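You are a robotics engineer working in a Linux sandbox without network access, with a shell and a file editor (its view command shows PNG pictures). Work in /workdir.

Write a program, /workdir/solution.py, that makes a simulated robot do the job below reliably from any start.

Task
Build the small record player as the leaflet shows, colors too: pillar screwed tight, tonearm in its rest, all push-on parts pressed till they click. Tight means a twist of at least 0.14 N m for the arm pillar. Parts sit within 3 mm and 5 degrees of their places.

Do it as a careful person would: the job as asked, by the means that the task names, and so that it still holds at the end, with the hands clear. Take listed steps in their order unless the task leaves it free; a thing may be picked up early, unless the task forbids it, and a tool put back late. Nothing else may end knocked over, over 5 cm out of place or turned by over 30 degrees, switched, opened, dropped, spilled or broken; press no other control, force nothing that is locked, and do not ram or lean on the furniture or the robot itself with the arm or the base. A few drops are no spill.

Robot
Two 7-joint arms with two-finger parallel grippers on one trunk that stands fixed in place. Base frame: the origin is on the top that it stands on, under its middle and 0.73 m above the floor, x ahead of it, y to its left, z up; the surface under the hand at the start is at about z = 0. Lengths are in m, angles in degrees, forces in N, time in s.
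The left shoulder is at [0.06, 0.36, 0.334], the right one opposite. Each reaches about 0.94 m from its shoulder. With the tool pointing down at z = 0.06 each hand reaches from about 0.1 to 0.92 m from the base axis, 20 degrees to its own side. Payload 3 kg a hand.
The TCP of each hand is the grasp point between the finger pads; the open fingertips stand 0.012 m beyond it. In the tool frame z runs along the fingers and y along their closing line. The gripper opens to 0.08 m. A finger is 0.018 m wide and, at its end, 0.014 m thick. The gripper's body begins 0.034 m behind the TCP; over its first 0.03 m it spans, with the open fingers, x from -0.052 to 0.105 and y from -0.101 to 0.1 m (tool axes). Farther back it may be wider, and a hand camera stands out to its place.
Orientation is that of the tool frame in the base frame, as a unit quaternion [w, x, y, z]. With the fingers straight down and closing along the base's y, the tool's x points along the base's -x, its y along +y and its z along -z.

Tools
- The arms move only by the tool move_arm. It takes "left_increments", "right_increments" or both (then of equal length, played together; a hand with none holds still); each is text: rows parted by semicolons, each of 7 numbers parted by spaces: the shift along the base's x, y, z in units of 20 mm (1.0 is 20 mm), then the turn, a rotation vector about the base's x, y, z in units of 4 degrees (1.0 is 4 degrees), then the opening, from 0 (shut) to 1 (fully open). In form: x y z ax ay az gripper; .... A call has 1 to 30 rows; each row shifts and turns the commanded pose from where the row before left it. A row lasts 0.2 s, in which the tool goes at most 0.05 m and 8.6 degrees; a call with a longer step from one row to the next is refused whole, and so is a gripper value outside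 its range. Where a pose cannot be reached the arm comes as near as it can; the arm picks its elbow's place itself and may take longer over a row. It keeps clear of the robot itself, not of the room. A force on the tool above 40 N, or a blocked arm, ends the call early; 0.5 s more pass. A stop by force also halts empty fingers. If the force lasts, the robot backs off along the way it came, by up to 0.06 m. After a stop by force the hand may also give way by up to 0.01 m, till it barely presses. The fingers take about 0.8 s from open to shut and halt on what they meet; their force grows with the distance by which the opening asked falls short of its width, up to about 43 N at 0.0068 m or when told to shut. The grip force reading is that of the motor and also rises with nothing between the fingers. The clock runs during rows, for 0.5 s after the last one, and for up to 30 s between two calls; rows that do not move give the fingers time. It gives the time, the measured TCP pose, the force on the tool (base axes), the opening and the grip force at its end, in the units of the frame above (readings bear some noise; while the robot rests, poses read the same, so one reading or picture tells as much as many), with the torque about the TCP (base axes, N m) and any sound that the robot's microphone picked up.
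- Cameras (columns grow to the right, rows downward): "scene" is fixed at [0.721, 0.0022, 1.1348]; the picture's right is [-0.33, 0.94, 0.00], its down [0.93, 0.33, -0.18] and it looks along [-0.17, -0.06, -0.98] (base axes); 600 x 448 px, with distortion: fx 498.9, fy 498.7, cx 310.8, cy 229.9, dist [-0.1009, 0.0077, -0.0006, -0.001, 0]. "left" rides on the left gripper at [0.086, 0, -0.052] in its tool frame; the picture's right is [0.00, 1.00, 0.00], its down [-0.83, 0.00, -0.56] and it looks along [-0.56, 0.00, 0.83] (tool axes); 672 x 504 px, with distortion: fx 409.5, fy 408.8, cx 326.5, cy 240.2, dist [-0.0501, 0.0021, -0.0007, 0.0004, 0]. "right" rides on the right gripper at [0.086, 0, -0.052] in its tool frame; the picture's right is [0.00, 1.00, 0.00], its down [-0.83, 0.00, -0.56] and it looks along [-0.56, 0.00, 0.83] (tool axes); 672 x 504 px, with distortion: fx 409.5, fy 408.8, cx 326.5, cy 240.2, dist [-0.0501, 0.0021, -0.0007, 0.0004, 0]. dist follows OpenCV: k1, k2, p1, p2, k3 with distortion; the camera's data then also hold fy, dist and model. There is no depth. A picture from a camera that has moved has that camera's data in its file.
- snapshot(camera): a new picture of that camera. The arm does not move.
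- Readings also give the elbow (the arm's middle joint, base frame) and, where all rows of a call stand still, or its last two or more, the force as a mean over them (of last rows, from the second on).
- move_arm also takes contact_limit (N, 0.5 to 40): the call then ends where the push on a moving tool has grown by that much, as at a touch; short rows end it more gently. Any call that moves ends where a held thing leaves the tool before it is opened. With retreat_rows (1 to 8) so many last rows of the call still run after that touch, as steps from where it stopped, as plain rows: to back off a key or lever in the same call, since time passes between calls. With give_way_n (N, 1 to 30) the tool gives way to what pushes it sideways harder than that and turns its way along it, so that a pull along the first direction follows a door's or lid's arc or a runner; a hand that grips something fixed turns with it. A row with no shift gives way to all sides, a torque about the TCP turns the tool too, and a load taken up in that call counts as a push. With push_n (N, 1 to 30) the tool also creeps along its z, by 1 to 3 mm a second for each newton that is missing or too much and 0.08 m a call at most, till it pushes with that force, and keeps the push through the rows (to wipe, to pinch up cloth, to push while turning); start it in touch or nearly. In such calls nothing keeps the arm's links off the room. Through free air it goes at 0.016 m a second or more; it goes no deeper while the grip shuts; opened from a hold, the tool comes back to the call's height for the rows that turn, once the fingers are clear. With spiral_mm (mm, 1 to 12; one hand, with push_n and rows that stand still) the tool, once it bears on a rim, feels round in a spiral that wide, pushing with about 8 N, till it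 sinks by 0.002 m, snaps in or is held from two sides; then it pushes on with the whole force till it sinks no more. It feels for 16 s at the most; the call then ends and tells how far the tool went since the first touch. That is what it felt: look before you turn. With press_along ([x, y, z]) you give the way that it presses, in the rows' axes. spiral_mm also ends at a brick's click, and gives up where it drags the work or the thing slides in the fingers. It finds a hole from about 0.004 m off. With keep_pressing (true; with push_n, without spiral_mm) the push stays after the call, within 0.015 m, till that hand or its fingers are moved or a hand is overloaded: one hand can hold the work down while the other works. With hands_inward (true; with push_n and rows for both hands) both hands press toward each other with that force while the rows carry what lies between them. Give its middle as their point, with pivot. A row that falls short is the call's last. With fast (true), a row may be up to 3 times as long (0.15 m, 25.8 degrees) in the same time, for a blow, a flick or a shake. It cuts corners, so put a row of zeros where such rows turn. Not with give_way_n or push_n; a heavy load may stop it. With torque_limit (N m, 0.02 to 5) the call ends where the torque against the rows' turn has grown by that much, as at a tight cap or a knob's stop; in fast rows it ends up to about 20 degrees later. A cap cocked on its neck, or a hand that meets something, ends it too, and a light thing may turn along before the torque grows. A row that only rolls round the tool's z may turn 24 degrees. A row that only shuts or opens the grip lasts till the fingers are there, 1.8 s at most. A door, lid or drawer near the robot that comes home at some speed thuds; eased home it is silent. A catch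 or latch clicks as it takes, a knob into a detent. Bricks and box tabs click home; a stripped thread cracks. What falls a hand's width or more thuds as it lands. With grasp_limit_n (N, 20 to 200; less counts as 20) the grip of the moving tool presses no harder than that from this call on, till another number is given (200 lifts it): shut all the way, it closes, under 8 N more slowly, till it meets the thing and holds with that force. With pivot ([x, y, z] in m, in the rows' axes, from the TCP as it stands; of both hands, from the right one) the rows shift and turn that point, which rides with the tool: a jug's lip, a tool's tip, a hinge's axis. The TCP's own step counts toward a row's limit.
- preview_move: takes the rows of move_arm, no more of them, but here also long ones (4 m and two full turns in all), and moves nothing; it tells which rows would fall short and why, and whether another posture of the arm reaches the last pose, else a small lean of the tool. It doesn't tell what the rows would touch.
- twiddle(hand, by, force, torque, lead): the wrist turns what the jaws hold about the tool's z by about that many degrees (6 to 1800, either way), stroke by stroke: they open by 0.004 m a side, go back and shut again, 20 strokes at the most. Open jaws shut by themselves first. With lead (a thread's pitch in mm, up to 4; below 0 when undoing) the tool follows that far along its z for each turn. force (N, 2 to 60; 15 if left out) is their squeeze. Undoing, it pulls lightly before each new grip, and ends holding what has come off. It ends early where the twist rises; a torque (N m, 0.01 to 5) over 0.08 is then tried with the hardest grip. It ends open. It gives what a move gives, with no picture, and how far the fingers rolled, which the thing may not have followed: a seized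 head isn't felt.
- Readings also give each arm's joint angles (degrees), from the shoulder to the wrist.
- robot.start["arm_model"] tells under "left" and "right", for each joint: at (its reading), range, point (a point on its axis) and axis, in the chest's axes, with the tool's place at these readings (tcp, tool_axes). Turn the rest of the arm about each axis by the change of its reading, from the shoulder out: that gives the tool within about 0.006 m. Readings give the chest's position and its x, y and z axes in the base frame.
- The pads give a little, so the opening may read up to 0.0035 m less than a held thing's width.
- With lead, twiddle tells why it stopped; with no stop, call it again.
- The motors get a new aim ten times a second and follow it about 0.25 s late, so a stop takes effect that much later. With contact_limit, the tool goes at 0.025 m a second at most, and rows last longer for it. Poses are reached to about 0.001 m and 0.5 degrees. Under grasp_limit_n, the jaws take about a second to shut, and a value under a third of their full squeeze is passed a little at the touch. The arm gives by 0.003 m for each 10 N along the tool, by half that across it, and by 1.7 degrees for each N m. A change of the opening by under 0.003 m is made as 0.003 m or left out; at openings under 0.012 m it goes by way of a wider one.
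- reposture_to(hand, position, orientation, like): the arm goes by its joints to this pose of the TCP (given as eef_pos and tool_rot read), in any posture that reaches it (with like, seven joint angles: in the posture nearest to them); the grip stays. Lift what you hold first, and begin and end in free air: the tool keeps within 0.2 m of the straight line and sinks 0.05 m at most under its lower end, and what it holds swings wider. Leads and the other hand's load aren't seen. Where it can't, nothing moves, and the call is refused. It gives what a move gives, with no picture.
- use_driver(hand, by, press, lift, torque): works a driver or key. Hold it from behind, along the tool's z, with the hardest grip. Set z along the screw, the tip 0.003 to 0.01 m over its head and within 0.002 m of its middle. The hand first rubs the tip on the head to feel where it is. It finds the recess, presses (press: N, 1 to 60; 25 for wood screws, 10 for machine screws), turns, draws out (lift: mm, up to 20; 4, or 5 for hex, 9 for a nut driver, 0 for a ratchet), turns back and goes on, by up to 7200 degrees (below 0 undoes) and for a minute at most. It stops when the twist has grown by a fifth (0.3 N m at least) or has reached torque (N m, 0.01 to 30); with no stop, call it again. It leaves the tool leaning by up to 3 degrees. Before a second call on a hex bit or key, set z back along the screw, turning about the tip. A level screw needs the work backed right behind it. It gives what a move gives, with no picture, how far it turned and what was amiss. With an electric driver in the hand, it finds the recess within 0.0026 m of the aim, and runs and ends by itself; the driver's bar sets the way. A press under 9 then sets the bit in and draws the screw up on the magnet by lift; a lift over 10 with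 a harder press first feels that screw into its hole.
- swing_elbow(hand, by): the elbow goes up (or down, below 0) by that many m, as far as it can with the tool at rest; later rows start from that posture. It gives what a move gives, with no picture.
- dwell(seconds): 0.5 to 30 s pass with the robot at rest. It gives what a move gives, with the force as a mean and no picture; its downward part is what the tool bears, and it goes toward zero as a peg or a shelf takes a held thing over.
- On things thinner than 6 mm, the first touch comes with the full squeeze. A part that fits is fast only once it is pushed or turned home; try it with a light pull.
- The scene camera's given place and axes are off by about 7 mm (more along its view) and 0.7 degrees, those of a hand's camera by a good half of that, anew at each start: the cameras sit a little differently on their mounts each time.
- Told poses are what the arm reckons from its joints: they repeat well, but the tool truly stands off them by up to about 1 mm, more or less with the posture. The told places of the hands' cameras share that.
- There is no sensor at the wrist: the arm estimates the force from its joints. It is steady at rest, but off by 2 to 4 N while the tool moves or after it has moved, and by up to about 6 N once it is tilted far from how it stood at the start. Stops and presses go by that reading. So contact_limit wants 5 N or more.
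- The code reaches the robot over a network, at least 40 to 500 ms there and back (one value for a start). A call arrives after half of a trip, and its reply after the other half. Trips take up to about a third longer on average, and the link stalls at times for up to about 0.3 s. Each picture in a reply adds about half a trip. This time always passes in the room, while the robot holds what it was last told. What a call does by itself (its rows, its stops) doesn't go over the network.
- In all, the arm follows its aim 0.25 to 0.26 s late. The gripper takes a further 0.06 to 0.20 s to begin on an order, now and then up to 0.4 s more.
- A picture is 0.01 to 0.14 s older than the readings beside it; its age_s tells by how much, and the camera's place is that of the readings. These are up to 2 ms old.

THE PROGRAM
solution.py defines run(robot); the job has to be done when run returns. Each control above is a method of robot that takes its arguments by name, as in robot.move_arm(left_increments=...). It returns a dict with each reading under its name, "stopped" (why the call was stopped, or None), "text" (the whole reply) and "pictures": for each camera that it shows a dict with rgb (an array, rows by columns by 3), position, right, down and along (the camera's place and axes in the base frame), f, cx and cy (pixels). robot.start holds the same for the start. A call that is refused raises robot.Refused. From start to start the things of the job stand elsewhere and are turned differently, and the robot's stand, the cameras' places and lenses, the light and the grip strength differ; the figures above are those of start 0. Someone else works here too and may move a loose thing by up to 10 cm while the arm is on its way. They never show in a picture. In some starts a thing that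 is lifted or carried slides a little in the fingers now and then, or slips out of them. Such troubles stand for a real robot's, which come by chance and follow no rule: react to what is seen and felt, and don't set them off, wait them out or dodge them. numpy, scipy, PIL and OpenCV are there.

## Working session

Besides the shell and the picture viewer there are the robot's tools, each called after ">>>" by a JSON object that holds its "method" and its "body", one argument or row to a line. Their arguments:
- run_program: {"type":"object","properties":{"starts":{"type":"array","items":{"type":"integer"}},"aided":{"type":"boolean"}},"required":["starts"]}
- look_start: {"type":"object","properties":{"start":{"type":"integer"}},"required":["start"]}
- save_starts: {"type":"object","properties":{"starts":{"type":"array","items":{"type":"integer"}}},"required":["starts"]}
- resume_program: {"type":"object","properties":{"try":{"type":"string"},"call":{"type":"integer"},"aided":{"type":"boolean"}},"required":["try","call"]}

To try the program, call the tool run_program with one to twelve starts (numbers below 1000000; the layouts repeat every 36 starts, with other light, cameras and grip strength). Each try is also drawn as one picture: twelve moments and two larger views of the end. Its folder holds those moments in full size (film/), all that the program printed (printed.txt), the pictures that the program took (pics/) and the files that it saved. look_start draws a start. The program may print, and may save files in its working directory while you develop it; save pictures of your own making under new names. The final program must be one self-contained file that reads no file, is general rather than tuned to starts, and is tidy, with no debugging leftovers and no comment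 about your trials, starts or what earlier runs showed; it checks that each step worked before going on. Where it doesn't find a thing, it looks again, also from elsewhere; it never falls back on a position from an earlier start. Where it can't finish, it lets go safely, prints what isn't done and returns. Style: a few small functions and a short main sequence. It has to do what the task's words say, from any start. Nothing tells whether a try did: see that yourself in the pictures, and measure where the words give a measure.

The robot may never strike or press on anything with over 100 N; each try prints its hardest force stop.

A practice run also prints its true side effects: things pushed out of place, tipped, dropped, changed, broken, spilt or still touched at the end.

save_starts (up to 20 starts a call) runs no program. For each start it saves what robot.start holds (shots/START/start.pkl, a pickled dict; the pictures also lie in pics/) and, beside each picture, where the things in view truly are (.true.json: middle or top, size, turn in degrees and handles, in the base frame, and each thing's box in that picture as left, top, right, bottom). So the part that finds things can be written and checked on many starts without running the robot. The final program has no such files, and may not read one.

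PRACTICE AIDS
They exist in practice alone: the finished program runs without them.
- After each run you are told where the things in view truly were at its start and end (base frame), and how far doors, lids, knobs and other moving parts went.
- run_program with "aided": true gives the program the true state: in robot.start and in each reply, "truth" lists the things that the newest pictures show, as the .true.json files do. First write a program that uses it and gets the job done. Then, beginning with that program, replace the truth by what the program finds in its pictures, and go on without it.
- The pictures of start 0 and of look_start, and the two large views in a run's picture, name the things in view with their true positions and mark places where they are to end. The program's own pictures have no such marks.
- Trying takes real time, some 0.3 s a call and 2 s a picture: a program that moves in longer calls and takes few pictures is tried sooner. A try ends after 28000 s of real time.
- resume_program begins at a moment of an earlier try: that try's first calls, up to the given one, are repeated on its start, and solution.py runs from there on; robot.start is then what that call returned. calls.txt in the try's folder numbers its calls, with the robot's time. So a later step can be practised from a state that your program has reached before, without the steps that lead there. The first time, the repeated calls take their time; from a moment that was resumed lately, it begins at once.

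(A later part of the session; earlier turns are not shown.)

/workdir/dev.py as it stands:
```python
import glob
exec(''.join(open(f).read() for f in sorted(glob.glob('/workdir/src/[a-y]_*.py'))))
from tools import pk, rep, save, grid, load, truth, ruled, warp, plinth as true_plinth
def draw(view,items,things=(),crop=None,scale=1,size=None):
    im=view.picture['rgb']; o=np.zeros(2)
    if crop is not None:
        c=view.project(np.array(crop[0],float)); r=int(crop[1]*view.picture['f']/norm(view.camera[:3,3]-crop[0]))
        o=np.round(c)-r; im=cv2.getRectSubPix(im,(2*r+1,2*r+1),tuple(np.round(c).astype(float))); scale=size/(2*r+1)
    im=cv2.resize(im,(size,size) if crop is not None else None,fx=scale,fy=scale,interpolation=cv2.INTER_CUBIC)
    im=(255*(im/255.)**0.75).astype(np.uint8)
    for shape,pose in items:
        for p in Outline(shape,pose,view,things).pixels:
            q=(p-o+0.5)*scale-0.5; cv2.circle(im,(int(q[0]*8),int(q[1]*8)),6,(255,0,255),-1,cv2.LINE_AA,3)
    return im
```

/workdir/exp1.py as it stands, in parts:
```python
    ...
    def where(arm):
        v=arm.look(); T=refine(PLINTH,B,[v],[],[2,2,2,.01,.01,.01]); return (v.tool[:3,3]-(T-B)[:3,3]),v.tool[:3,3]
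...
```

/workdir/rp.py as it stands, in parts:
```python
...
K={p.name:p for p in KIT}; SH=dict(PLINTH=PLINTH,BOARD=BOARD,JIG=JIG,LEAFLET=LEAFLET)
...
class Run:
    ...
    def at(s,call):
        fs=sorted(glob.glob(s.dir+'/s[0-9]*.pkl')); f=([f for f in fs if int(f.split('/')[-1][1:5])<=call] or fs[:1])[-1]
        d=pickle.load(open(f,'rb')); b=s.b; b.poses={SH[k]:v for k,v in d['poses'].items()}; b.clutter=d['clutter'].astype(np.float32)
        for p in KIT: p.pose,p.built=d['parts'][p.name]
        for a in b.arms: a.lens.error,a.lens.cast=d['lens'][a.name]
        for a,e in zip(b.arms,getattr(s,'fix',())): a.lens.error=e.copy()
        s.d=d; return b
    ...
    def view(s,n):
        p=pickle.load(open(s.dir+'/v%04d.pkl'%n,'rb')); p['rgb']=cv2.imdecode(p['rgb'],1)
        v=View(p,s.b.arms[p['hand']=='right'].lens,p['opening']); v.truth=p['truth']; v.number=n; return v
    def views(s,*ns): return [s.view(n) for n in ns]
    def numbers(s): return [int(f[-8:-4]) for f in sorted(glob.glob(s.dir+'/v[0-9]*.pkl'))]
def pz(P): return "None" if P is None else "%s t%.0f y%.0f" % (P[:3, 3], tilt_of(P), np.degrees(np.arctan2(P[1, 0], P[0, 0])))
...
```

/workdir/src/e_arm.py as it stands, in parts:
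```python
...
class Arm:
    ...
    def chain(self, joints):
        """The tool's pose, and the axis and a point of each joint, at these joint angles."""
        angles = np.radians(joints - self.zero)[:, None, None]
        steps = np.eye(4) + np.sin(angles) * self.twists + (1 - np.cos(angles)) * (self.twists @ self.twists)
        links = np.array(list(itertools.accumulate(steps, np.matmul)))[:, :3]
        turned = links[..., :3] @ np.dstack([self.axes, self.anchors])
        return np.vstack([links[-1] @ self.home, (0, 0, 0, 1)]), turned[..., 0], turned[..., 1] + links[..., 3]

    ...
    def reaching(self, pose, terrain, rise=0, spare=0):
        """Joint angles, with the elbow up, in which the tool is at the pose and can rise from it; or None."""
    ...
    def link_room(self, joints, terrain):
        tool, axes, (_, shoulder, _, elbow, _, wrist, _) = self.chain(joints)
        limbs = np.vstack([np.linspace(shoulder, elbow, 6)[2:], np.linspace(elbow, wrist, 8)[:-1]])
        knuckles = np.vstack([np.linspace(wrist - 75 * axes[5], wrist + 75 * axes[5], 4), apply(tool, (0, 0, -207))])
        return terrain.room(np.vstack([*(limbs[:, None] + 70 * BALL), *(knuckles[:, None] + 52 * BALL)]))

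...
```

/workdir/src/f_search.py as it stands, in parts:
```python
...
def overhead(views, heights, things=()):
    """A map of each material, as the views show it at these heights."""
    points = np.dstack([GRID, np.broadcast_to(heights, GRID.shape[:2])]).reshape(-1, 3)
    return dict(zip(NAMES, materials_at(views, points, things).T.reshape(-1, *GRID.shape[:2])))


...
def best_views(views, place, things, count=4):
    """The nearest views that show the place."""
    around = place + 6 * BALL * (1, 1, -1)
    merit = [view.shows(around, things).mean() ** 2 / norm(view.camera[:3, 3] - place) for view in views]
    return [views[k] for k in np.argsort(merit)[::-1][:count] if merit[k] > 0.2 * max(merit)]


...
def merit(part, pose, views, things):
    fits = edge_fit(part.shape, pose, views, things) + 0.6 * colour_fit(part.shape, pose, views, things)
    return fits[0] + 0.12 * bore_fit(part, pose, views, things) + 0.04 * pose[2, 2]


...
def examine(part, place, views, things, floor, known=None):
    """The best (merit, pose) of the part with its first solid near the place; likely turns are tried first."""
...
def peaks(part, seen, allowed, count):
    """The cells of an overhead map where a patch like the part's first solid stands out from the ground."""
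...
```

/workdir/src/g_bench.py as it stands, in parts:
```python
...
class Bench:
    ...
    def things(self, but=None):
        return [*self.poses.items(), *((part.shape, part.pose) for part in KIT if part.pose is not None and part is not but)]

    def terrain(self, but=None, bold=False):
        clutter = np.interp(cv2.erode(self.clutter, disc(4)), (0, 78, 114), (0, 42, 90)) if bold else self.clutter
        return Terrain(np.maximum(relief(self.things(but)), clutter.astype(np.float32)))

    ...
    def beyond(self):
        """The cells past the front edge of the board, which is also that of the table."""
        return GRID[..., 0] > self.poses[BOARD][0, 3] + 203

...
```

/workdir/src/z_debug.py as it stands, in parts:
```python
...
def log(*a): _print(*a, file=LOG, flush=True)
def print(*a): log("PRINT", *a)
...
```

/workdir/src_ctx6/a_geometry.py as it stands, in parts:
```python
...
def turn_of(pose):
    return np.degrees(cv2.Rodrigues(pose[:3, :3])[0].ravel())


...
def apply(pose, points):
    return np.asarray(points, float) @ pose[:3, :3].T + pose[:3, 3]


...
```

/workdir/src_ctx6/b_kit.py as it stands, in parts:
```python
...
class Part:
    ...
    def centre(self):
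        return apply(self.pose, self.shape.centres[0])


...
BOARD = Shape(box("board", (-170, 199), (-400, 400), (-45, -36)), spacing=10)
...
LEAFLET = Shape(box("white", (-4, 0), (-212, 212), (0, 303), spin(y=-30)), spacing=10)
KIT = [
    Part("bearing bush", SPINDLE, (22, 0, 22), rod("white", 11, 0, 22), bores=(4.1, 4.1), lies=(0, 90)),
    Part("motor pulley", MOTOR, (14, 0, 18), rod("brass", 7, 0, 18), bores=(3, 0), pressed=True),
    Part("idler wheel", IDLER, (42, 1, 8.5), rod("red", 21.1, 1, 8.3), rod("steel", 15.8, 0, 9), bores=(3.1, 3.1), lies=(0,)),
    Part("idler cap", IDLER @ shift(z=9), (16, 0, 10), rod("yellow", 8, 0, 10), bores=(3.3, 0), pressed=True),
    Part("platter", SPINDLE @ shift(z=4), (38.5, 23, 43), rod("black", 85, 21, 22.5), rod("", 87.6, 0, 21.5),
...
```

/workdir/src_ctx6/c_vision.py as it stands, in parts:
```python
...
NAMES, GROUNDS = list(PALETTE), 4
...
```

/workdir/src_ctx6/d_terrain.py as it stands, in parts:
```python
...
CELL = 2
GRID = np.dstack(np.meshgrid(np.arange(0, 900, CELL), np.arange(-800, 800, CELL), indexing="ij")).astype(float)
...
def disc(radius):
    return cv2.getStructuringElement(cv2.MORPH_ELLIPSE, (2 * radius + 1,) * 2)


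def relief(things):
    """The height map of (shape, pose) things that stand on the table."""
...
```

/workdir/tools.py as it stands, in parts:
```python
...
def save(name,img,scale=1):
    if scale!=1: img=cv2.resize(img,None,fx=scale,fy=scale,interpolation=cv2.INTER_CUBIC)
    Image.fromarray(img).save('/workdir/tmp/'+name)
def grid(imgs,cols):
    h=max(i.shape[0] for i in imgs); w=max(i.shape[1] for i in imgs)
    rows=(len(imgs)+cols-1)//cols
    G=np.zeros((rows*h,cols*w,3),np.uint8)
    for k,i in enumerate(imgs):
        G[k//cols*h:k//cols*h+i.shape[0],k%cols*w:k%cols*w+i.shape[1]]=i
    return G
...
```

```bash
cd /workdir && cat rp.py; grep -n -A14 -E "^plan_for right step lean 20>1[29]" runs/016_start156/log.txt | cut -c1-220; ls runs/016_start156 | grep -E "^(s04|v04[01])" | head -30
```

```text
"""replay helpers for runs with the debug layer"""
from dev import *
import pickle,glob,sys,time
np.set_printoptions(suppress=True,precision=2,linewidth=190)
K={p.name:p for p in KIT}; SH=dict(PLINTH=PLINTH,BOARD=BOARD,JIG=JIG,LEAFLET=LEAFLET)
class Rob:
    Refused=RuntimeError
class Run:
    def __init__(s,name):
        s.dir=glob.glob('/workdir/runs/%s*'%name)[0]; s.start=int(s.dir.split('start')[-1])
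        r=Rob(); r.start=load(s.start%36); s.b=Bench(r); s.at(0)
    def at(s,call):
        fs=sorted(glob.glob(s.dir+'/s[0-9]*.pkl')); f=([f for f in fs if int(f.split('/')[-1][1:5])<=call] or fs[:1])[-1]
        d=pickle.load(open(f,'rb')); b=s.b; b.poses={SH[k]:v for k,v in d['poses'].items()}; b.clutter=d['clutter'].astype(np.float32)
        for p in KIT: p.pose,p.built=d['parts'][p.name]
        for a in b.arms: a.lens.error,a.lens.cast=d['lens'][a.name]
        for a,e in zip(b.arms,getattr(s,'fix',())): a.lens.error=e.copy()
        s.d=d; return b
    def recal(s):
        b=s.at(58); far=s.views(*[n for n in s.numbers() if n<=58]); P=b.poses[PLINTH]
        for w in ((3,2,1.5,1),(1.5,1)): P=refine(PLINTH,P,far,(),(10,10,.3,.01,.01,2),w,[a.lens for a in b.arms])
        s.fix=[a.lens.error.copy() for a in b.arms]
    def view(s,n):
        p=pickle.load(open(s.dir+'/v%04d.pkl'%n,'rb')); p['rgb']=cv2.imdecode(p['rgb'],1)
        v=View(p,s.b.arms[p['hand']=='right'].lens,p['opening']); v.truth=p['truth']; v.number=n; return v
    def views(s,*ns): return [s.view(n) for n in ns]
    def numbers(s): return [int(f[-8:-4]) for f in sorted(glob.glob(s.dir+'/v[0-9]*.pkl'))]
def pz(P): return "None" if P is None else "%s t%.0f y%.0f" % (P[:3, 3], tilt_of(P), np.degrees(np.arctan2(P[1, 0], P[0, 0])))
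def hmap(b,p,c,R=170,s=3,but=True):
    H=np.maximum(relief(b.things(p if but else None)),b.clutter); i,j=cells(np.array(c)); n=R//2
    H=np.pad(H,n)[i:i+2*n,j:j+2*n]; im=cv2.applyColorMap(np.clip(H*2.3,0,255).astype(np.uint8),cv2.COLORMAP_TURBO)[...,::-1]
    im=cv2.resize(im,None,fx=s,fy=s,interpolation=cv2.INTER_NEAREST); cv2.circle(im,(n*s,n*s),4,(255,255,255),1)
    for a in range(10,2*n,15):
        for d in range(10,2*n,15): cv2.putText(im,'%d'%H[a,d],(d*s-8,a*s+4),0,.35,(255,255,255),1)
    return im
def ortho(V,c,z,things=(),R=170,s=3):
    n=R//2; g=np.dstack(np.meshgrid(*[np.arange(2*n*s)*2/s-R]*2,indexing='ij'))+c[:2]; P=np.insert(g,2,z,axis=2)
    return [sample(v.picture['rgb'],v.project(P)) for v in V]
150:plan_for right step lean 20>12 room 6,22 worth -7.1 grasp [ 4.8 15.3 48.9] goal [563.3  42.2  55.6] t90 y90 (5s)
151-   #415 r move {'contact_limit': 9} p[360.  407.2  24.5] w34.9 F[-0.4  1.   0.7] Tz-0.24 the right forearm leant on something, up to 6 N
152-PRINT Trying again: the fingers did not get the arm rest
153-tour [424, 427, 429, 432] (0s)
154-locate fit 0.86 [411.5 418.5   8. ] t85 y-87 TRUE d[-0.8  1.4 -1.4] t85 y-74.0 (4s)
155:plan_for right step lean 20>19 room 6,22 worth -3.8 grasp [-3.5 14.6 53.4] goal [563.3  42.2  55.8] t90 y90 (6s)
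156-   #442 r move {'contact_limit': 9} p[360.7 403.9  24.9] w25.2 F[-0.6  1.1  0.3] Tz-0.19 the right forearm leant on something, up to 6 N
157-PRINT Trying again: the fingers did not get the arm rest
158-tour [451, 454, 457, 460] (0s)
159-PRINT Trying again: the arm rest is not where it was
160-   #475 POSTURE asked [  37.7    1.4    0.7  135.6   -0.    21.  -180. ] got [  27.3    1.5   11.   135.5   -0.2   20.8 -180. ]
161-tour [470, 472, 474, 476] (0s)
162-tour [478, 480, 482, 484] (0s)
163-tour [488, 490, 492, 494] (0s)
164-tour [496, 498, 500, 502] (0s)
165-fitted_plinth 0.90 [512.8  -2.8  44.7] t0 y-1 (1s)
166-fitted_plinth 0.90 [512.8  -2.8  44.7] t0 y-1 (1s)
167-survey #502 plinth [512.8  -2.8  44.7] t0 y-1 missing [] weak ['arm rest 0.85', 'speaker 0.81'] (34s)
168-tour [504, 507, 510, 513] (0s)
169-locate fit 1.05 [408.3 434.5   7.8] t90 y-66 TRUE d[-0.7 -0.1  0.2] t90 y-66.0 (3s)
s0405_plan.pkl
s0432_plan.pkl
v0401.pkl
v0403.pkl
v0405.pkl
v0414.pkl
```

```bash
cd /workdir && export OMP_NUM_THREADS=1 OPENBLAS_NUM_THREADS=1; rm -f tmp/*.png; cat > t1.py <<'E'
from rp import *
r=Run('016_start156'); b=r.at(405); p=K['arm rest']
ns=[n for n in r.numbers() if 396<=n<=460]; print(ns)
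V=r.views(401,403,414,424,441,451)
save('a.png',grid([draw(v,[(p.shape,p.pose)],()) for v in V],3))
print([ (t['name'],np.round(np.array(t['centre'])*1000),t['size'],t['yaw'],t['tilt']) for t in V[0].truth if norm(np.array(t['centre'][:2])*1000-p.centre[:2])<200])
E
python t1.py; sed -n 405,445p runs/016_start156/calls.txt | cut -c1-260
```

```text
[399, 401, 403, 405, 414, 424, 427, 429, 432, 441, 451, 454, 457, 460]
405 859.7 s snapshot
406 869.6 s move_arm
407 873.7 s reposture_to
408 875.3 s move_arm
409 877.8 s reposture_to
410 879.7 s reposture_to
411 882.1 s reposture_to
412 884.7 s reposture_to
413 886.6 s move_arm
414 886.9 s snapshot
415 890.0 s move_arm
416 891.4 s move_arm
417 893.0 s move_arm
418 894.6 s move_arm
419 896.5 s reposture_to
420 898.4 s reposture_to
421 900.9 s reposture_to
422 903.3 s reposture_to
423 907.6 s reposture_to
424 907.8 s snapshot
425 911.0 s reposture_to
426 912.4 s move_arm
427 912.7 s snapshot
428 916.0 s reposture_to
429 916.2 s snapshot
430 919.5 s reposture_to
431 921.0 s move_arm
432 921.3 s snapshot
433 931.3 s move_arm
434 935.4 s reposture_to
435 937.4 s move_arm
436 940.0 s reposture_to
437 941.9 s reposture_to
438 943.8 s reposture_to
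439 946.3 s reposture_to
440 947.5 s move_arm
441 947.8 s snapshot
442 951.0 s move_arm
443 952.7 s move_arm
444 953.9 s move_arm
445 955.4 s move_armTraceback (most recent call last):
  File "/workdir/t1.py", line 6, in <module>
    print([ (t['name'],np.round(np.array(t['centre'])*1000),t['size'],t['yaw'],t['tilt']) for t in V[0].truth if norm(np.array(t['centre'][:2])*1000-p.centre[:2])<200])
                                                            ~^^^^^^^^
KeyError: 'size'
```

View /workdir/tmp/a.png

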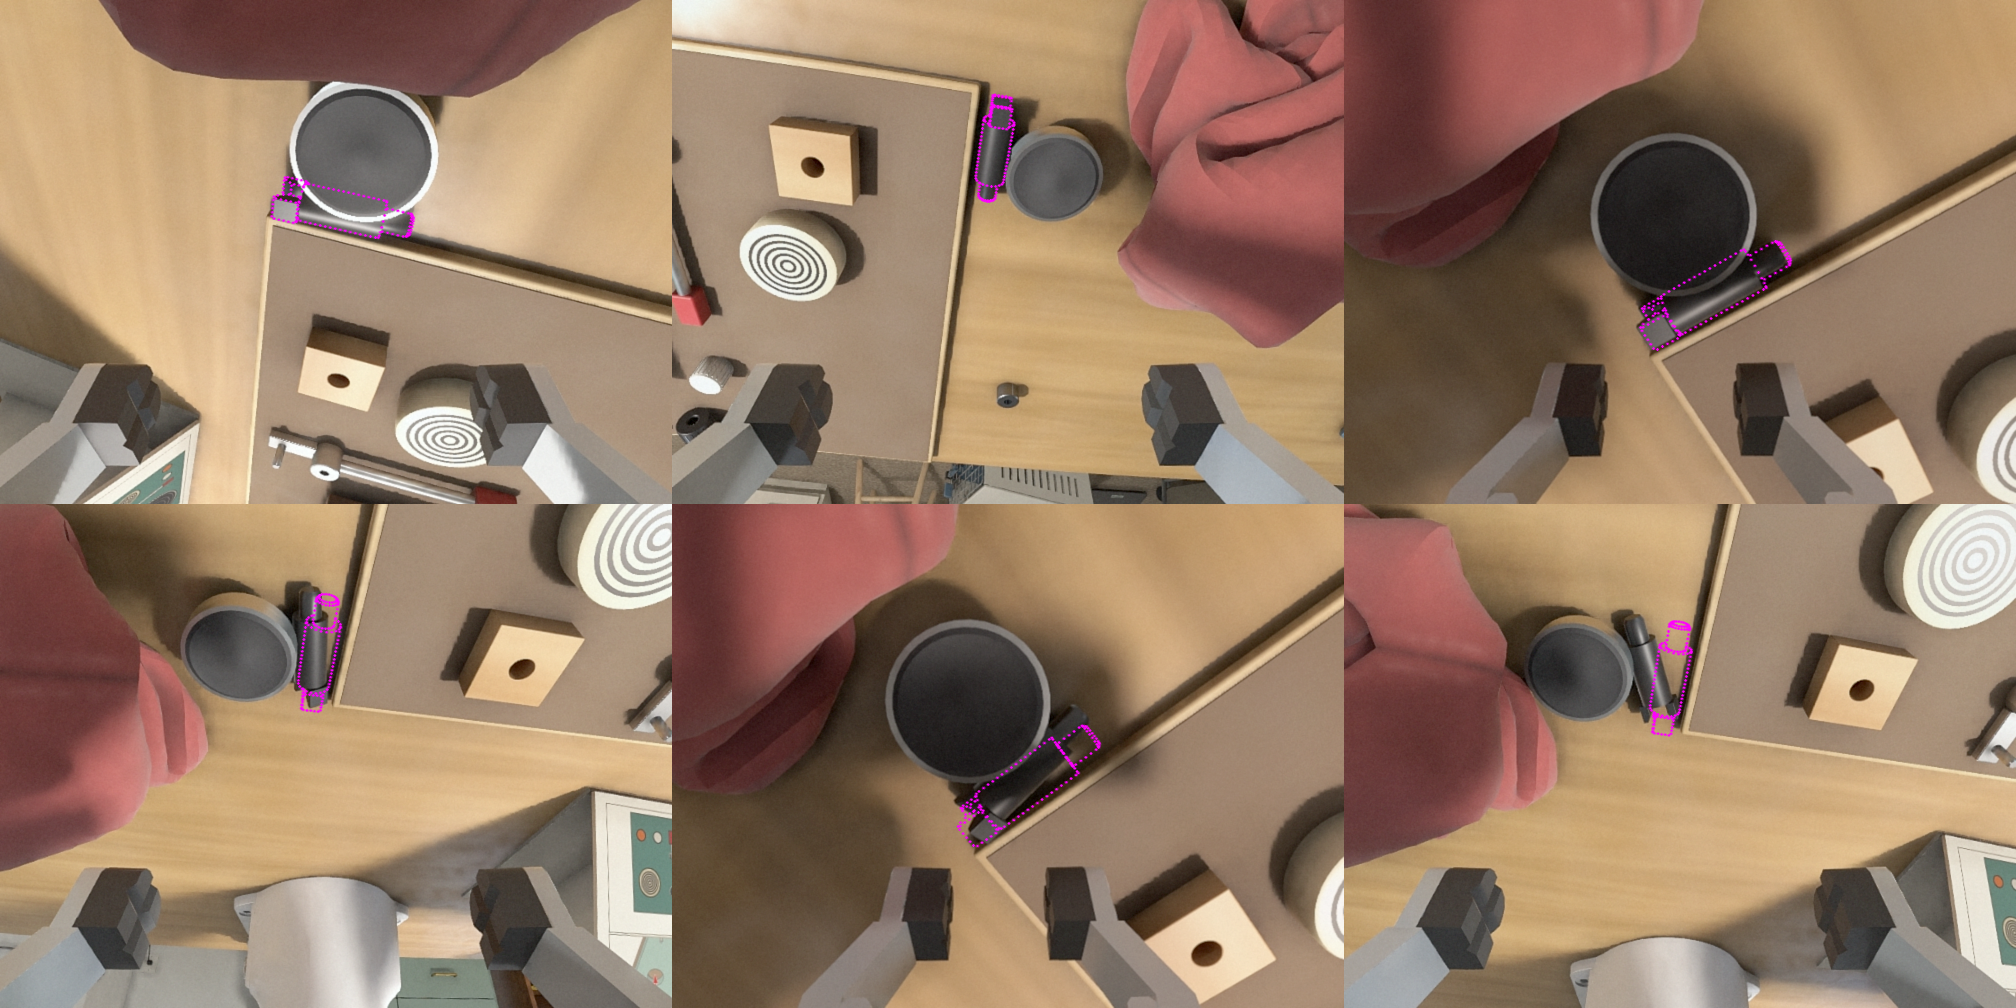

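```bash
cd /workdir && export OMP_NUM_THREADS=1 OPENBLAS_NUM_THREADS=1; grep -n -E "survey|leant" runs/016_start156/log.txt | cut -c1-200; grep -c leant runs/01[56]*/log.txt | grep -v ":0"; grep -h leant runs/01[345]*/log.txt | cut -c1-200 | head; W=180 ./lg 016_start156 "speaker" | cut -c1-180 | head -50; ls runs/016_start156 | grep -v -E "^[sv][0-9]"
```

```text
7:first_survey #39 plinth [516.5   0.3  44.8] t0 y0 missing [] weak ['arm rest 0.86'] (46s)
47:survey #165 plinth [515.2  -1.2  44.9] t0 y-0 missing [] weak [] (36s)
151:   #415 r move {'contact_limit': 9} p[360.  407.2  24.5] w34.9 F[-0.4  1.   0.7] Tz-0.24 the right forearm leant on something, up to 6 N
156:   #442 r move {'contact_limit': 9} p[360.7 403.9  24.9] w25.2 F[-0.6  1.1  0.3] Tz-0.19 the right forearm leant on something, up to 6 N
167:survey #502 plinth [512.8  -2.8  44.7] t0 y-1 missing [] weak ['arm rest 0.85', 'speaker 0.81'] (34s)
313:survey #880 plinth [512.7  -2.6  44.6] t0 y-1 missing [] weak ['speaker 0.81'] (20s)
337:survey #972 plinth [512.7  -2.6  44.8] t0 y-1 missing [] weak [] (18s)
runs/016_start156/log.txt:2
==== speaker #784 wall 2353
locate fit 0.76 [532.9 -49.9 86.6] t62 y43 TRUE d[-162.1 502.4 -79.6] t0 y8.0
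plan_for right step lean 29>36 room 22,22 worth 6.5 grasp [0.2 0.1 29.6] goal [446.8 -249.7 8.6] t0 y47
 #800 r move {'cl': 9} p[554.8 -34.9 100.] w64.7 F[-1.2 0.7 -0.5] Tz-0.12 
PRINT Trying again: the fingers did not get the speaker
locate fit 0.74 [532.5 -49.8 86.2] t62 y44 TRUE d[-161.6 502.1 -79.2] t0 y8.0
plan_for right step lean 21>42 room 22,22 worth 6.2 grasp [-0. -0. 29.4] goal [446.8 -249.7 8.6] t0 y86
 #817 r move {'cl': 9} p[553.4 -34.9 100.1] w64.9 F[0.3 0.2 -0.2] Tz-0.07 
PRINT Trying again: the fingers did not get the speaker
locate fit 0.76 [530.9 -48.3 86.3] t62 y45 TRUE d[-159.9 500.5 -79.3] t0 y8.0
plan_for left step lean 10>54 room 22,6 worth 6.0 grasp [-4.4 -0.3 28.9] goal [596.3 350.4 9.] t0 y86
 #837 l move {'cl': 9} p[549.2 -34.5 103.6] w64.8 F[2. 0.3 0.4] Tz0.16 
PRINT Trying again: the fingers did not get the speaker
survey #880 plinth [512.7 -2.6 44.6] t0 y-1 missing [] weak ['speaker 0.81'] (20s)
locate fit 0.77 [536.9 -93.5 86.1] t62 y-49 TRUE d[-163.7 561.5 -79.1] t0 y8.0
plan_for right step lean 15>48 room 22,12 worth 6.6 grasp [-2.2 -0.2 29.2] goal [596.9 -349.6 8.8] t0 y-96
 #895 r move {'cl': 9} p[552. -113.7 101.2] w65.0 F[-1.4 -0.1 -0.2] Tz-0.24 
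PRINT Trying again: the fingers did not get the speaker
locate fit 0.77 [538.1 -93.6 86.2] t62 y-52 TRUE d[-165. 561.5 -79.2] t0 y8.0
plan_for right step lean 45>18 room 22,22 worth 5.2 grasp [2.9 0.9 31.2] goal [546.9 -349.6 8.7] t0 y-137
 #912 r move {'cl': 9} p[556.1 -116.2 98.] w64.7 F[-0.6 0.6 1.4] Tz-0.22 
PRINT Trying again: the fingers did not get the speaker
locate fit 0.77 [537.6 -93.7 86.6] t62 y-52 TRUE d[-164.5 561.6 -79.6] t0 y8.0
plan_for right step lean 38>24 room 22,22 worth 6.1 grasp [2.8 -0.4 29.9] goal [546.8 -249.6 8.7] t0 y98
 #929 r move {'cl': 9} p[554. -115.8 98.3] w64.9 F[-1.4 1.3 0.4] Tz-0.28 
PRINT Trying again: the fingers did not get the speaker
survey #972 plinth [512.7 -2.6 44.8] t0 y-1 missing [] weak [] (18s)
locate fit 1.17 [380.3 459.4 -0.3] t0 y2 TRUE d[-0.3 -0.4 0.6] t0 y8.0
plan_for left step lean 48>48 room 6,12 worth 6.6 grasp [1.5 -1.6 29.2] goal [546.3 350.4 9.] t0 y-12
 #985 l move {'cl': 9} p[382. 457.4 28.4] w62.7 F[1.8 0.3 2.] Tz0.23 
seen_in_hand v987 change [0.4 -0. 0.3][0. 0.1 0.] fit 1.13 TRUE d[-0.8 0.8 0.8] t1 y11.0
seen_in_hand v991 change [-0.2 -0.1 -0.2][0.2 -0.7 0.3] fit 1.43 TRUE d[-0.1 0.5 1.3] t1 y-3.0
slide 0.11
 #993 l move {'cl': 7} p[547.2 348.2 38.] w48.5 F[0.9 0.3 -0.7] Tz0.37 
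locate fit 1.45 [546.4 350.6 8.4] t0 y-10 TRUE d[-0.4 0.4 0.9] t0 y-3.0
plan_for left FINAL lean 0>0 room 22,2 worth 3.8 grasp [0. 0. 29.4] goal [474.1 122.9 30.8] t0 y-166
 #1010 l move {'cl': 9} p[546.7 350.1 37.5] w64.5 F[1.1 -0.8 0.4] Tz-0.02 
seen_in_hand v1012 change [-0. 0. -0.][-0.1 -0.1 -0.] fit 1.26 TRUE d[-1. -0.4 0.9] t0 y-3.0
seen_in_hand v1016 change [-0.2 0. 0.1][-0. -0.1 -0.] fit 1.39 TRUE d[-0.6 -0.1 1.3] t0 y-158.0
slide 0.07
refit 1 [-0.2 -0.3 0.][0. -0. -0.1]
insert to [473.7 122.3 60.]
 #1018 l move {'cl': 7} p[473.5 122.1 59.8] w49.1 F[1.8 -0.7 -0.9] Tz0.10 
inserted: off [-0.2 -0.2 -0.2] clicks 0 False
refit 4 [0.2 -0. -0.][-0. -0. 0.]
seat_error fit 1.45 [0.5 0.3 -0.3][0. -0. 0.8] TRUE d[-0.1 0.5 0.4] t0 y-158.0
calls.txt
film
film.png
log.txt
pics
printed.txt
solution.py
```

```bash
cd /workdir && export OMP_NUM_THREADS=1 OPENBLAS_NUM_THREADS=1; rm -f tmp/*.png; cat > t1.py <<'E'
from rp import *
r=Run('016_start156'); b=r.at(405); p=K['arm rest']
v=r.view(414); print(pz(v.tool), turn_of(v.tool))
tool=v.tool.copy(); tool[:3,3]=(360,407.2,24.5)
a=b.arms[1]; ter=b.terrain(p)
j=a.reaching(tool,ter,80,2.5); print(j, a.link_room(j,ter))
t,axes,an=a.chain(j); print(an); print(tool[:3,2])
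sh,el,wr=an[1],an[3],an[5]
for s,P in b.things(p):
    pts=apply(P,s.points)
    for nm,(A,B) in dict(upper=(sh,el),fore=(el,wr),wrist=(wr,apply(tool,(0,0,-110)))).items():
        u=np.clip((pts-A)@(B-A)/norm(B-A)**2,0,1); d=norm(pts-A-u[:,None]*(B-A),axis=1)
        if d.min()<140: print(nm,[k for k,x in {**SH,**{q.name:q.shape for q in KIT}}.items() if x is s],d.min().round(),u[d.argmin()].round(2),pts[d.argmin()])
print(pz(b.poses[LEAFLET]))
E
python t1.py; ls runs/016_start156/film
```

```text
[359.62 407.48  59.29] t160 y60 [-145.1   -84.12  -25.96]
[  69.08   68.24   -0.4    62.13   -5.17   29.57 -167.16] 14
[[  59.8  -360.    334.  ]
 [  59.8  -360.    334.  ]
 [ 164.65  -85.81  451.13]
 [ 176.08  -57.46  374.54]
 [ 301.58  264.98  188.7 ]
 [ 301.58  264.98  188.7 ]
 [ 342.87  376.92  118.29]]
[ 0.17  0.3  -0.94]
upper ['LEAFLET'] 92.0 0.48 [ 111.7  -199.98  262.41]
fore ['LEAFLET'] 87.0 0.82 [203.2  211.66 179.31]
wrist ['LEAFLET'] 106.0 0.0 [223.29 209.55 144.32]
wrist ['BOARD'] 119.0 1.0 [346.23 375.17   8.76]
wrist ['JIG'] 117.0 1.0 [377.25 337.95  22.78]
wrist ['speaker'] 117.0 1.0 [370.83 422.73  25.  ]
[284. -10.   0.] t0 y-6
00_0s.png
01_56s.png
02_135s.png
03_227s.png
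04_362s.png
05_591s.png
06_813s.png
07_1116s.png
08_1384s.png
09_1751s.png
10_2050s.png
11_2516s.png
```

```bash
cd /workdir && export OMP_NUM_THREADS=1 OPENBLAS_NUM_THREADS=1; cat >> t1.py <<'E'
pts=apply(b.poses[LEAFLET],LEAFLET.points)
print(axes[4],axes[5])
for back in (0,50,100,150,200):
  print(back,[norm(pts-(wr-back*axes[4]*np.sign(axes[4]@(wr-el))+s*axes[5]),axis=1).min().round() for s in (-100,-75,0,75,100)])
print(a.zero,a.limits)
E
python t1.py | tail -16
```

```text
wrist ['JIG'] 117.0 1.0 [377.25 337.95  22.78]
wrist ['speaker'] 117.0 1.0 [370.83 422.73  25.  ]
[284. -10.   0.] t0 y-6
[ 0.28  0.71 -0.65] [-0.95  0.3  -0.08]
0 [np.float64(178.0), np.float64(158.0), np.float64(106.0), np.float64(81.0), np.float64(84.0)]
50 [np.float64(181.0), np.float64(159.0), np.float64(96.0), np.float64(49.0), np.float64(47.0)]
100 [np.float64(188.0), np.float64(166.0), np.float64(100.0), np.float64(34.0), np.float64(15.0)]
150 [np.float64(195.0), np.float64(173.0), np.float64(107.0), np.float64(41.0), np.float64(20.0)]
200 [np.float64(203.0), np.float64(181.0), np.float64(114.0), np.float64(57.0), np.float64(48.0)]
[ 11.69  -9.96   5.4  126.66   1.27  63.2   16.42] [[-164.  164.]
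 [ -99.   99.]
 [-164.  164.]
 [   6.  174.]
 [-164.  164.]
 [ -33.  179.]
 [-209.  119.]]
```

View /workdir/runs/016_start156/film.png

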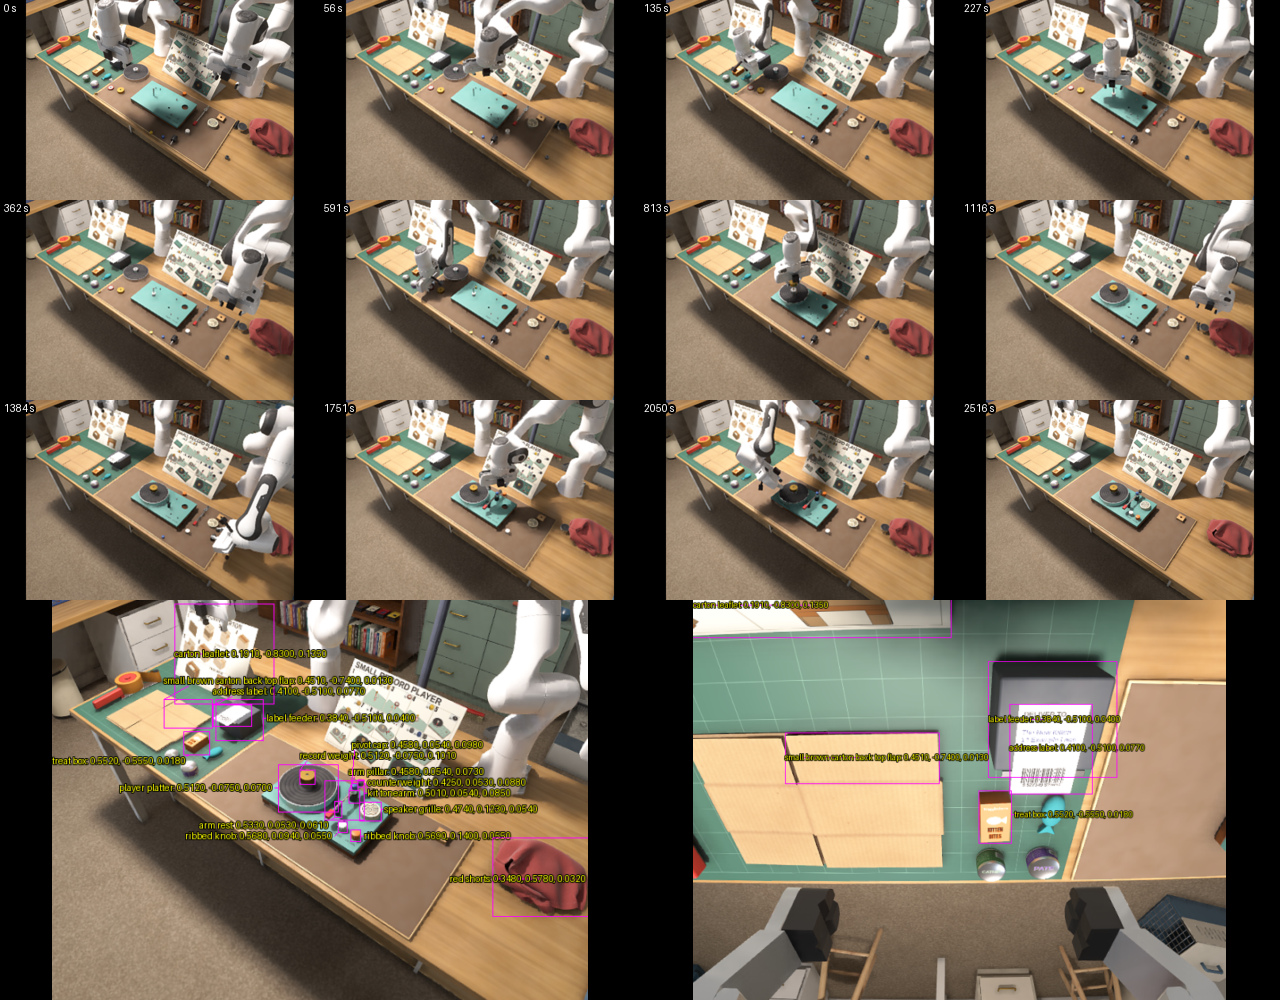

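```bash
cd /workdir && cat st.py; python st.py 016 "pulley|cap|knob|rest|grille" | cut -c1-150 | head -90
```

```text
import re,sys,glob,collections
R=collections.defaultdict(list)
for d in sorted(glob.glob('runs/%s_start*'%sys.argv[1])):
    part=None; grasp=''; txt=''
    for l in open(d+'/log.txt'):
        if l.startswith('===='):
            if part: R[part].append(txt)
            part=l[5:].split(' #')[0]; txt=''; ins=False; goal=None
        m=re.search(r'FINAL.*grasp \[(.*?)\]',l)
        if m: grasp=m.group(1).split()[2]
        m=re.match(r'insert to \[(.*?)\]',l)
        if m: goal=float(m.group(1).split()[2]); txt+='g%s '%grasp; ins=True; continue
        if part and goal is not None:
            m=re.search(r"#\d+ \w (move|twid) (\{.*?\}) p\[(.*?)\]",l)
            if m:
                o=eval(m.group(2)); z=float(m.group(3).split()[2])-goal
                txt+=('T' if 'lead' in o else 'S' if 'spiral_mm' in o else '%d'%o.get('contact_limit',0))+(':%.1f'%z if ins else '')+('!' if 'snap' in l else '')+('STOP' if 'passed its' in l else '')+' '
            if l.startswith('inserted'): ins=False; txt+='| '
    if part: R[part].append(txt)
for k,v in R.items():
    if len(sys.argv)<3 or re.search(sys.argv[2],k): print(k); [print('   ',t) for t in v]
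motor pulley
    g16.9 7:0.9 16:-0.4! | 
    g16.9 7:0.9 16:-1.0 26:-2.2! | 
    g18.4 7:1.2 16:0.8 26:-0.6! | 
    g19.9 7:0.4 16:-0.1 26:-3.7! | 
    g16.9 7:11.6 S:0.2 16:0.2 26:-1.8 35:-2.8! | 
    g18.4 7:0.8 16:0.8 26:-1.9 35:-3.1!STOP | 
    g16.9 7:1.2 16:1.3 26:-2.4! | 
    g16.9 7:1.1 16:0.1! | 
    g16.9 7:0.6 16:-0.6! | 
    g16.9 7:0.8 16:0.8 26:-1.8! | 
idler cap
    g17. 7:1.3 16:1.3 26:-0.9! | 
    g17. 7:1.6 16:0.3! | 
    g15.5 7:1.6 16:1.6 26:0.6! | 
    g15.5 7:1.2 16:0.1! | 
    g17. 7:1.7 16:0.7! | 
    g15.5 7:1.4 16:1.5 26:-1.4! | 
    g17. 7:1.8 16:0.6! | 
    g15.5 7:1.5 16:0.3! | 
    g15.5 7:2.0 16:1.9 26:0.7! | 
    g15.5 7:1.9 16:1.7 26:0.6! | 
arm rest
    g54.9 7:1.1 16:-0.1! | 
    g54.9 7:1.4 16:0.0! | 
    g54.9 7:2.7 16:1.6! | 
    g54.9 7:0.7 16:0.5 26:-1.0! | 
    g54.9 7:1.3 16:0.0! | 
    g62.4 7:1.2 16:0.0! | 
    g54.9 7:1.1 16:-0.3! | 
    g54.9 7:1.8 16:1.7 26:0.2! | 
    g54.9 7:1.3 16:1.2 26:-0.1! | 
    g54.9 7:0.8 16:-0.7! | 
pivot cap
    g16.6 7:0.4 16:0.3 26:-1.0! | 
    g16.6 7:-0.1 16:-0.4 26:-4.2! | 
    g16.6 7:0.2 16:0.2 26:-0.9! | 
    g16.6 7:4.3 S:0.1 16:-1.2! | 
    g16.6 7:0.5 16:-0.9 26:-2.4! | 
    g16.6 7:0.5 16:0.4 26:-2.1 | 7 16 26! 
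    g16.6 7:0.1 16:0.1 26:-1.7! | 
    g16.6 7:0.8 16:0.5 26:-0.8! | 
    g16.6 7:7.3 S:0.5 16:0.6 26:-0.8! | 
    g16.6 7:-0.1 16:-0.1 26:-1.2! | 
orange knob
    g24.4 7:0.8 16:0.8 26:0.0 35:-4.6!STOP | 
    g16.9 7:1.1 16:-0.2! | 
    g16.9 7:0.9 16:0.8 26:-0.4! | 
    g16.9 7:0.7 16:-0.5! | 
    g16.9 7:1.2 16:1.2 26:-0.3! | 
    g16.9 7:1.3 16:-0.9! | 
    g16.9 7:-0.1 16:-0.1 26:-1.5! | 
    g18.4 7:0.7 16:0.7 26:-0.4! | 
    g16.9 7:11.7 S:0.6 16:0.6 26:-0.6! | 
    g19.9 7:1.0 16:0.9 26:-0.2! | 
white knob
    g18.4 7:0.8 16:0.8 26:-0.3! | 
    g16.9 7:1.3 16:1.3 26:1.3 35:-0.7! | 
    g19.9 7:1.2 16:1.3 26:0.1! | 
    g16.9 7:1.3 16:0.2! | 
    g16.9 7:1.1 16:1.1 26:-0.4! | 
    g16.9 7:0.8 16:0.7 26:-2.4! | 
    g16.9 7:10.0 S:0.5 16:-0.5! | 
    g16.9 7:0.7 16:-0.3! | 
    g18.4 7:0.7 16:0.7 26:-0.6! | 
    g16.9 7:0.6 16:-0.8! | 
grille
    g16.9 7:0.4 16:0.4 26:-0.6! | 
    g16.9 7:2.6 16:1.2! | 
    g16.9 7:0.6 16:0.6 26:-0.6! | 
    g16.9 7:1.1 16:0.6 26:-1.0! | 
    g16.9 7:1.8 16:1.4 26:0.0! | 
    g16.9 7:1.0 16:1.0 26:-1.4! | 
    g16.9 7:0.1 16:0.1 26:-1.7! | 
    g16.9 7:1.2 16:1.2 26:-0.2! | 
    g16.9 7:8.5 S:0.4 16:0.3 26:-1.0! | 
    g16.9 7:1.8 16:1.8 26:0.4! | 
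```

```bash
cd /workdir && grep -B6 -A3 "passed its" runs/015_start116/log.txt | cut -c1-330 | head -40; echo; python st.py 015 "pulley|cap|knob|rest|grille" | grep -E "^[a-z]|\| [0-9]|STOP" | cut -c1-150; grep -h "passed its" runs/016*/log.txt | cut -c1-330
```

```text
seen_in_hand v141 change [-0.1 -0.  -0.2][ 0.  -0.9 -0. ] fit 1.07 TRUE d[0.2 3.9 1.5] t0 y129.0 (0s)
slide 0.17 (0s)
refit 1 [ 0.2 -1.2  0. ][ 0.  -0.  -0.1]
insert to [462.5 -51.4  58.8]
   #143 l move {'contact_limit': 7} p[462.2 -51.3  60. ] w13.3 F[-2.8  1.4  3.3] Tz0.04 
   #144 l move {'contact_limit': 16} p[462.3 -51.3  60. ] w13.3 F[-2.7  1.6  4.7] Tz-0.01 stopped in row 9 (left hand): the force on the tool changed by as much as was asked; the commanded pose now lies on the row's line, as far along as the tool got
   #145 l move {'contact_limit': 26} p[462.6 -52.   57.8] w13.7 F[-4.8  2.2  5.3] Tz-0.06 stopped in row 15 (left hand): the force on the tool passed its limit at 111 N (the readings are from after the stop); the commanded pose is now the measured one
   #146 l move {'contact_limit': 35} p[462.4 -51.7  57.6] w13.5 F[-4.   3.5 14.1] Tz-0.02 stopped in row 1 (left hand): the force on the tool passed its limit at 59 N (the readings are from after the stop); the commanded pose is now the measured one
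inserted: off [-0.1 -0.3 -1.2] clicks 0 False
tour [152, 154, 157, 159] (0s)
refit 4 [ 0.1  0.3 -0. ][-0.  -0.   0.1]

motor pulley
    g13.9 7:0.2 16:0.4 26:-0.9!STOP | 
    g13.9 7:1.2 16:1.2 26:-1.0STOP 35:-1.2STOP | 7 16 26! 
    g13.9 7:0.9 16:1.1 26:-0.7 35:-1.4 | 7 16 26 35 7 16 26 35 
idler cap
arm rest
pivot cap
orange knob
white knob
grille
   #612 r move {'contact_limit': 35} p[570.7 144.8  64.9] w22.8 F[-0.5 -0.9  0.3] Tz-0.09 heard: snap / stopped in row 15 (right hand): the force on the tool passed its limit at 41 N (the readings are from after the stop); the commanded pose is now the measured one
   #240 r move {'contact_limit': 35} p[ 459.9 -100.2   59.8] w13.4 F[-2.6  0.   1.3] Tz-0.05 heard: snap / stopped in row 9 (right hand): the force on the tool passed its limit at 41 N (the readings are from after the stop); the commanded pose is now the measured one
```

```bash
cd /workdir && export OMP_NUM_THREADS=1 OPENBLAS_NUM_THREADS=1; cat > t1.py <<'E'
from rp import *
import dev
r=Run('016_start156'); p=K['speaker']
for call,lo in ((502,461),(880,838)):
    b=r.at(call-1); old=p.pose; V=r.views(*[n for n in r.numbers() if lo<n<=call]); print(len(V),pz(old))
    b=r.at(call); 
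    true=[np.array(t['centre'])*1000 for v in V for t in v.truth if t['name']=='speaker unit'][-1]; print('true',true)
    p.pose=None
    things,floor=b.things(),b.floor()
    if old is not None:
        c=apply(old,p.shape.centres[0]); print('old merit',merit(p,old,best_views(V,c,()),things)); t=time.time(); f,P=examine(p,c,V,things,floor,old); print('re-exam',f,pz(P),time.time()-t)
    seen = overhead(V, floor[..., 1] + 14, things)
    taken = relief([(part.shape, part.pose) for part in KIT if part.pose is not None]) > 0
    seen["board"] = np.maximum(seen["board"], (b.beyond() | taken) * (1 - seen["wood"]))
    near = (np.abs(GRID - b.poses[BOARD][:2, 3] + (35, 0)) < (275, 640)).all(-1)
    for cell in peaks(p,seen,near,12):
        f,P=examine(p,np.r_[GRID[cell], floor[cell][0] + 10],V,things,floor); print(GRID[cell],round(f,2),pz(P))
E
python t1.py; grep -h "^locate" runs/01[56]*/log.txt >/dev/null; python - <<'E'
import glob,re,collections
R=collections.defaultdict(list)
for f in glob.glob('/workdir/runs/01[456]_start*/log.txt'):
    for l in open(f):
        if l.startswith('===='): part=l[5:].split(' #')[0]
        m=re.match(r'locate fit (\S+)',l)
        if m: R[part].append(float(m.group(1)))
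for k,v in R.items(): print(k,len(v),sorted(v)[:9])
E
```

```text
18 [383.57 444.21  -0.5 ] t0 y-2
true [382. 455.  13.]
old merit 0.7498586741660115
re-exam 1.3971981756162897 [382.31 455.59  -0.53] t0 y-1 0.5959513187408447
[468. -96.] 0.75 [481.06 -95.55  86.21] t62 y-105
[554. -48.] 0.81 [536.78 -55.74  87.42] t62 y42
[560. -90.] 0.77 [544.1  -90.4   82.16] t42 y-41
[380. 458.] 1.4 [381.88 456.23  -1.12] t0 y-1
18 [530.92 -48.35  86.28] t62 y45
true [380. 459.  13.]
old merit 0.690765182150657
re-exam 0.7400416047126782 [536.74 -57.99  86.85] t62 y26 2.5286741256713867
[464. -92.] 0.76 [481.21 -94.69  87.56] t62 y-128
[ 552. -102.] 0.81 [529.64 -89.31  92.17] t77 y-45
[552. -42.] 0.74 [536.5  -57.13  85.91] t62 y23
bearing bush 26 [1.09, 1.16, 1.27, 1.3, 1.35, 1.36, 1.37, 1.37, 1.37]
motor pulley 70 [0.8, 0.81, 0.81, 0.82, 0.83, 0.83, 0.84, 0.87, 0.87]
idler wheel 26 [1.37, 1.42, 1.43, 1.44, 1.45, 1.46, 1.46, 1.46, 1.48]
idler cap 37 [1.24, 1.24, 1.25, 1.25, 1.27, 1.27, 1.27, 1.28, 1.28]
platter 27 [1.33, 1.49, 1.5, 1.5, 1.52, 1.53, 1.53, 1.54, 1.54]
record weight 24 [1.44, 1.5, 1.53, 1.53, 1.54, 1.54, 1.55, 1.57, 1.57]
arm rest 71 [0.86, 0.87, 0.89, 0.89, 0.89, 0.91, 0.91, 0.92, 0.92]
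arm pillar 51 [0.96, 0.97, 0.97, 0.98, 0.98, 1.01, 1.01, 1.02, 1.02]
tonearm 39 [1.1, 1.17, 1.19, 1.2, 1.2, 1.21, 1.21, 1.21, 1.21]
counterweight 23 [1.16, 1.18, 1.19, 1.19, 1.23, 1.25, 1.26, 1.26, 1.27]
pivot cap 22 [1.32, 1.32, 1.33, 1.36, 1.37, 1.37, 1.38, 1.39, 1.39]
speaker 34 [0.74, 0.76, 0.76, 0.77, 0.77, 0.77, 0.95, 1.17, 1.33]
orange knob 30 [1.28, 1.34, 1.35, 1.37, 1.37, 1.38, 1.38, 1.39, 1.39]
white knob 24 [1.23, 1.26, 1.27, 1.31, 1.34, 1.36, 1.36, 1.4, 1.4]
grille 25 [1.17, 1.18, 1.21, 1.24, 1.25, 1.25, 1.25, 1.27, 1.27]
```

```bash
cd /workdir && export OMP_NUM_THREADS=1 OPENBLAS_NUM_THREADS=1; cat >> t1.py <<'E'
part=p
shape, radius = part.shape, int(np.sqrt(np.prod(np.sort(np.ptp(part.shape.solids[0][1], axis=0))[1:]) / 4) / CELL)
centre, reach = shape.centres[0], shape.radii[0]
colours = np.where(shape.colours == "", "steel", shape.colours)[norm(shape.skin[:, 0] - centre, axis=1) < reach + 1]
inner, ring = disc(radius) / disc(radius).sum(), disc(int(reach / CELL) + 8) - np.pad(disc(int(reach / CELL) + 3), 5)
own = sum(np.sqrt(np.abs(cv2.filter2D(seen[name], -1, inner)) * (colours == name).mean()) for name in set(colours))
g=cv2.filter2D(sum(seen[name] for name in NAMES[:GROUNDS]), -1, ring / ring.sum())
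contrast = own ** 2 * g ** 2 * near
tops = np.argwhere((contrast == cv2.dilate(contrast, disc(radius + 2))) & (contrast > 0.03))
for c in sorted(map(tuple,tops),key=lambda c:-contrast[c]): print(GRID[c],contrast[c].round(2),own[c].round(2),g[c].round(2))
E
python t1.py | tail -14
```

```text
[ 622. -626.] 0.1 0.38 0.84
[624. 104.] 0.08 0.31 0.94
[248. 216.] 0.08 0.59 0.48
[208. 216.] 0.07 0.7 0.39
[724. 444.] 0.06 0.26 0.96
[732. 158.] 0.06 0.25 0.96
[756. 382.] 0.06 0.24 1.0
[ 734. -628.] 0.04 0.22 0.95
[742. 334.] 0.04 0.21 0.93
[718. 640.] 0.04 0.2 0.97
[ 542. -538.] 0.03 0.26 0.72
[544. 640.] 0.03 0.31 0.6
[ 546. -456.] 0.03 0.21 0.88
[644. 632.] 0.03 0.19 0.92
```

```bash
cd /workdir && export OMP_NUM_THREADS=1 OPENBLAS_NUM_THREADS=1; python t1.py | tail -32 | head -19
```

```text
[552. -42.] 2.01 1.29 1.09
[378. 462.] 0.5 1.06 0.66
[ 668. -570.] 0.44 0.85 0.78
[ 654. -458.] 0.36 0.77 0.78
[ 264. -494.] 0.34 0.78 0.74
[468. 300.] 0.29 0.58 0.94
[ 280. -560.] 0.28 0.78 0.68
[ 232. -626.] 0.25 1.18 0.43
[ 350. -610.] 0.24 0.77 0.64
[ 340. -458.] 0.24 1.03 0.48
[ 414. -456.] 0.23 0.94 0.51
[ 276. -622.] 0.23 1.0 0.48
[ 422. -572.] 0.21 0.77 0.6
[532.  62.] 0.21 0.46 0.99
[ 442. -516.] 0.18 0.79 0.54
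[596. 216.] 0.18 0.44 0.96
[478. 128.] 0.14 0.4 0.93
[450.  56.] 0.14 0.38 0.96
[ 622. -626.] 0.1 0.38 0.84
```

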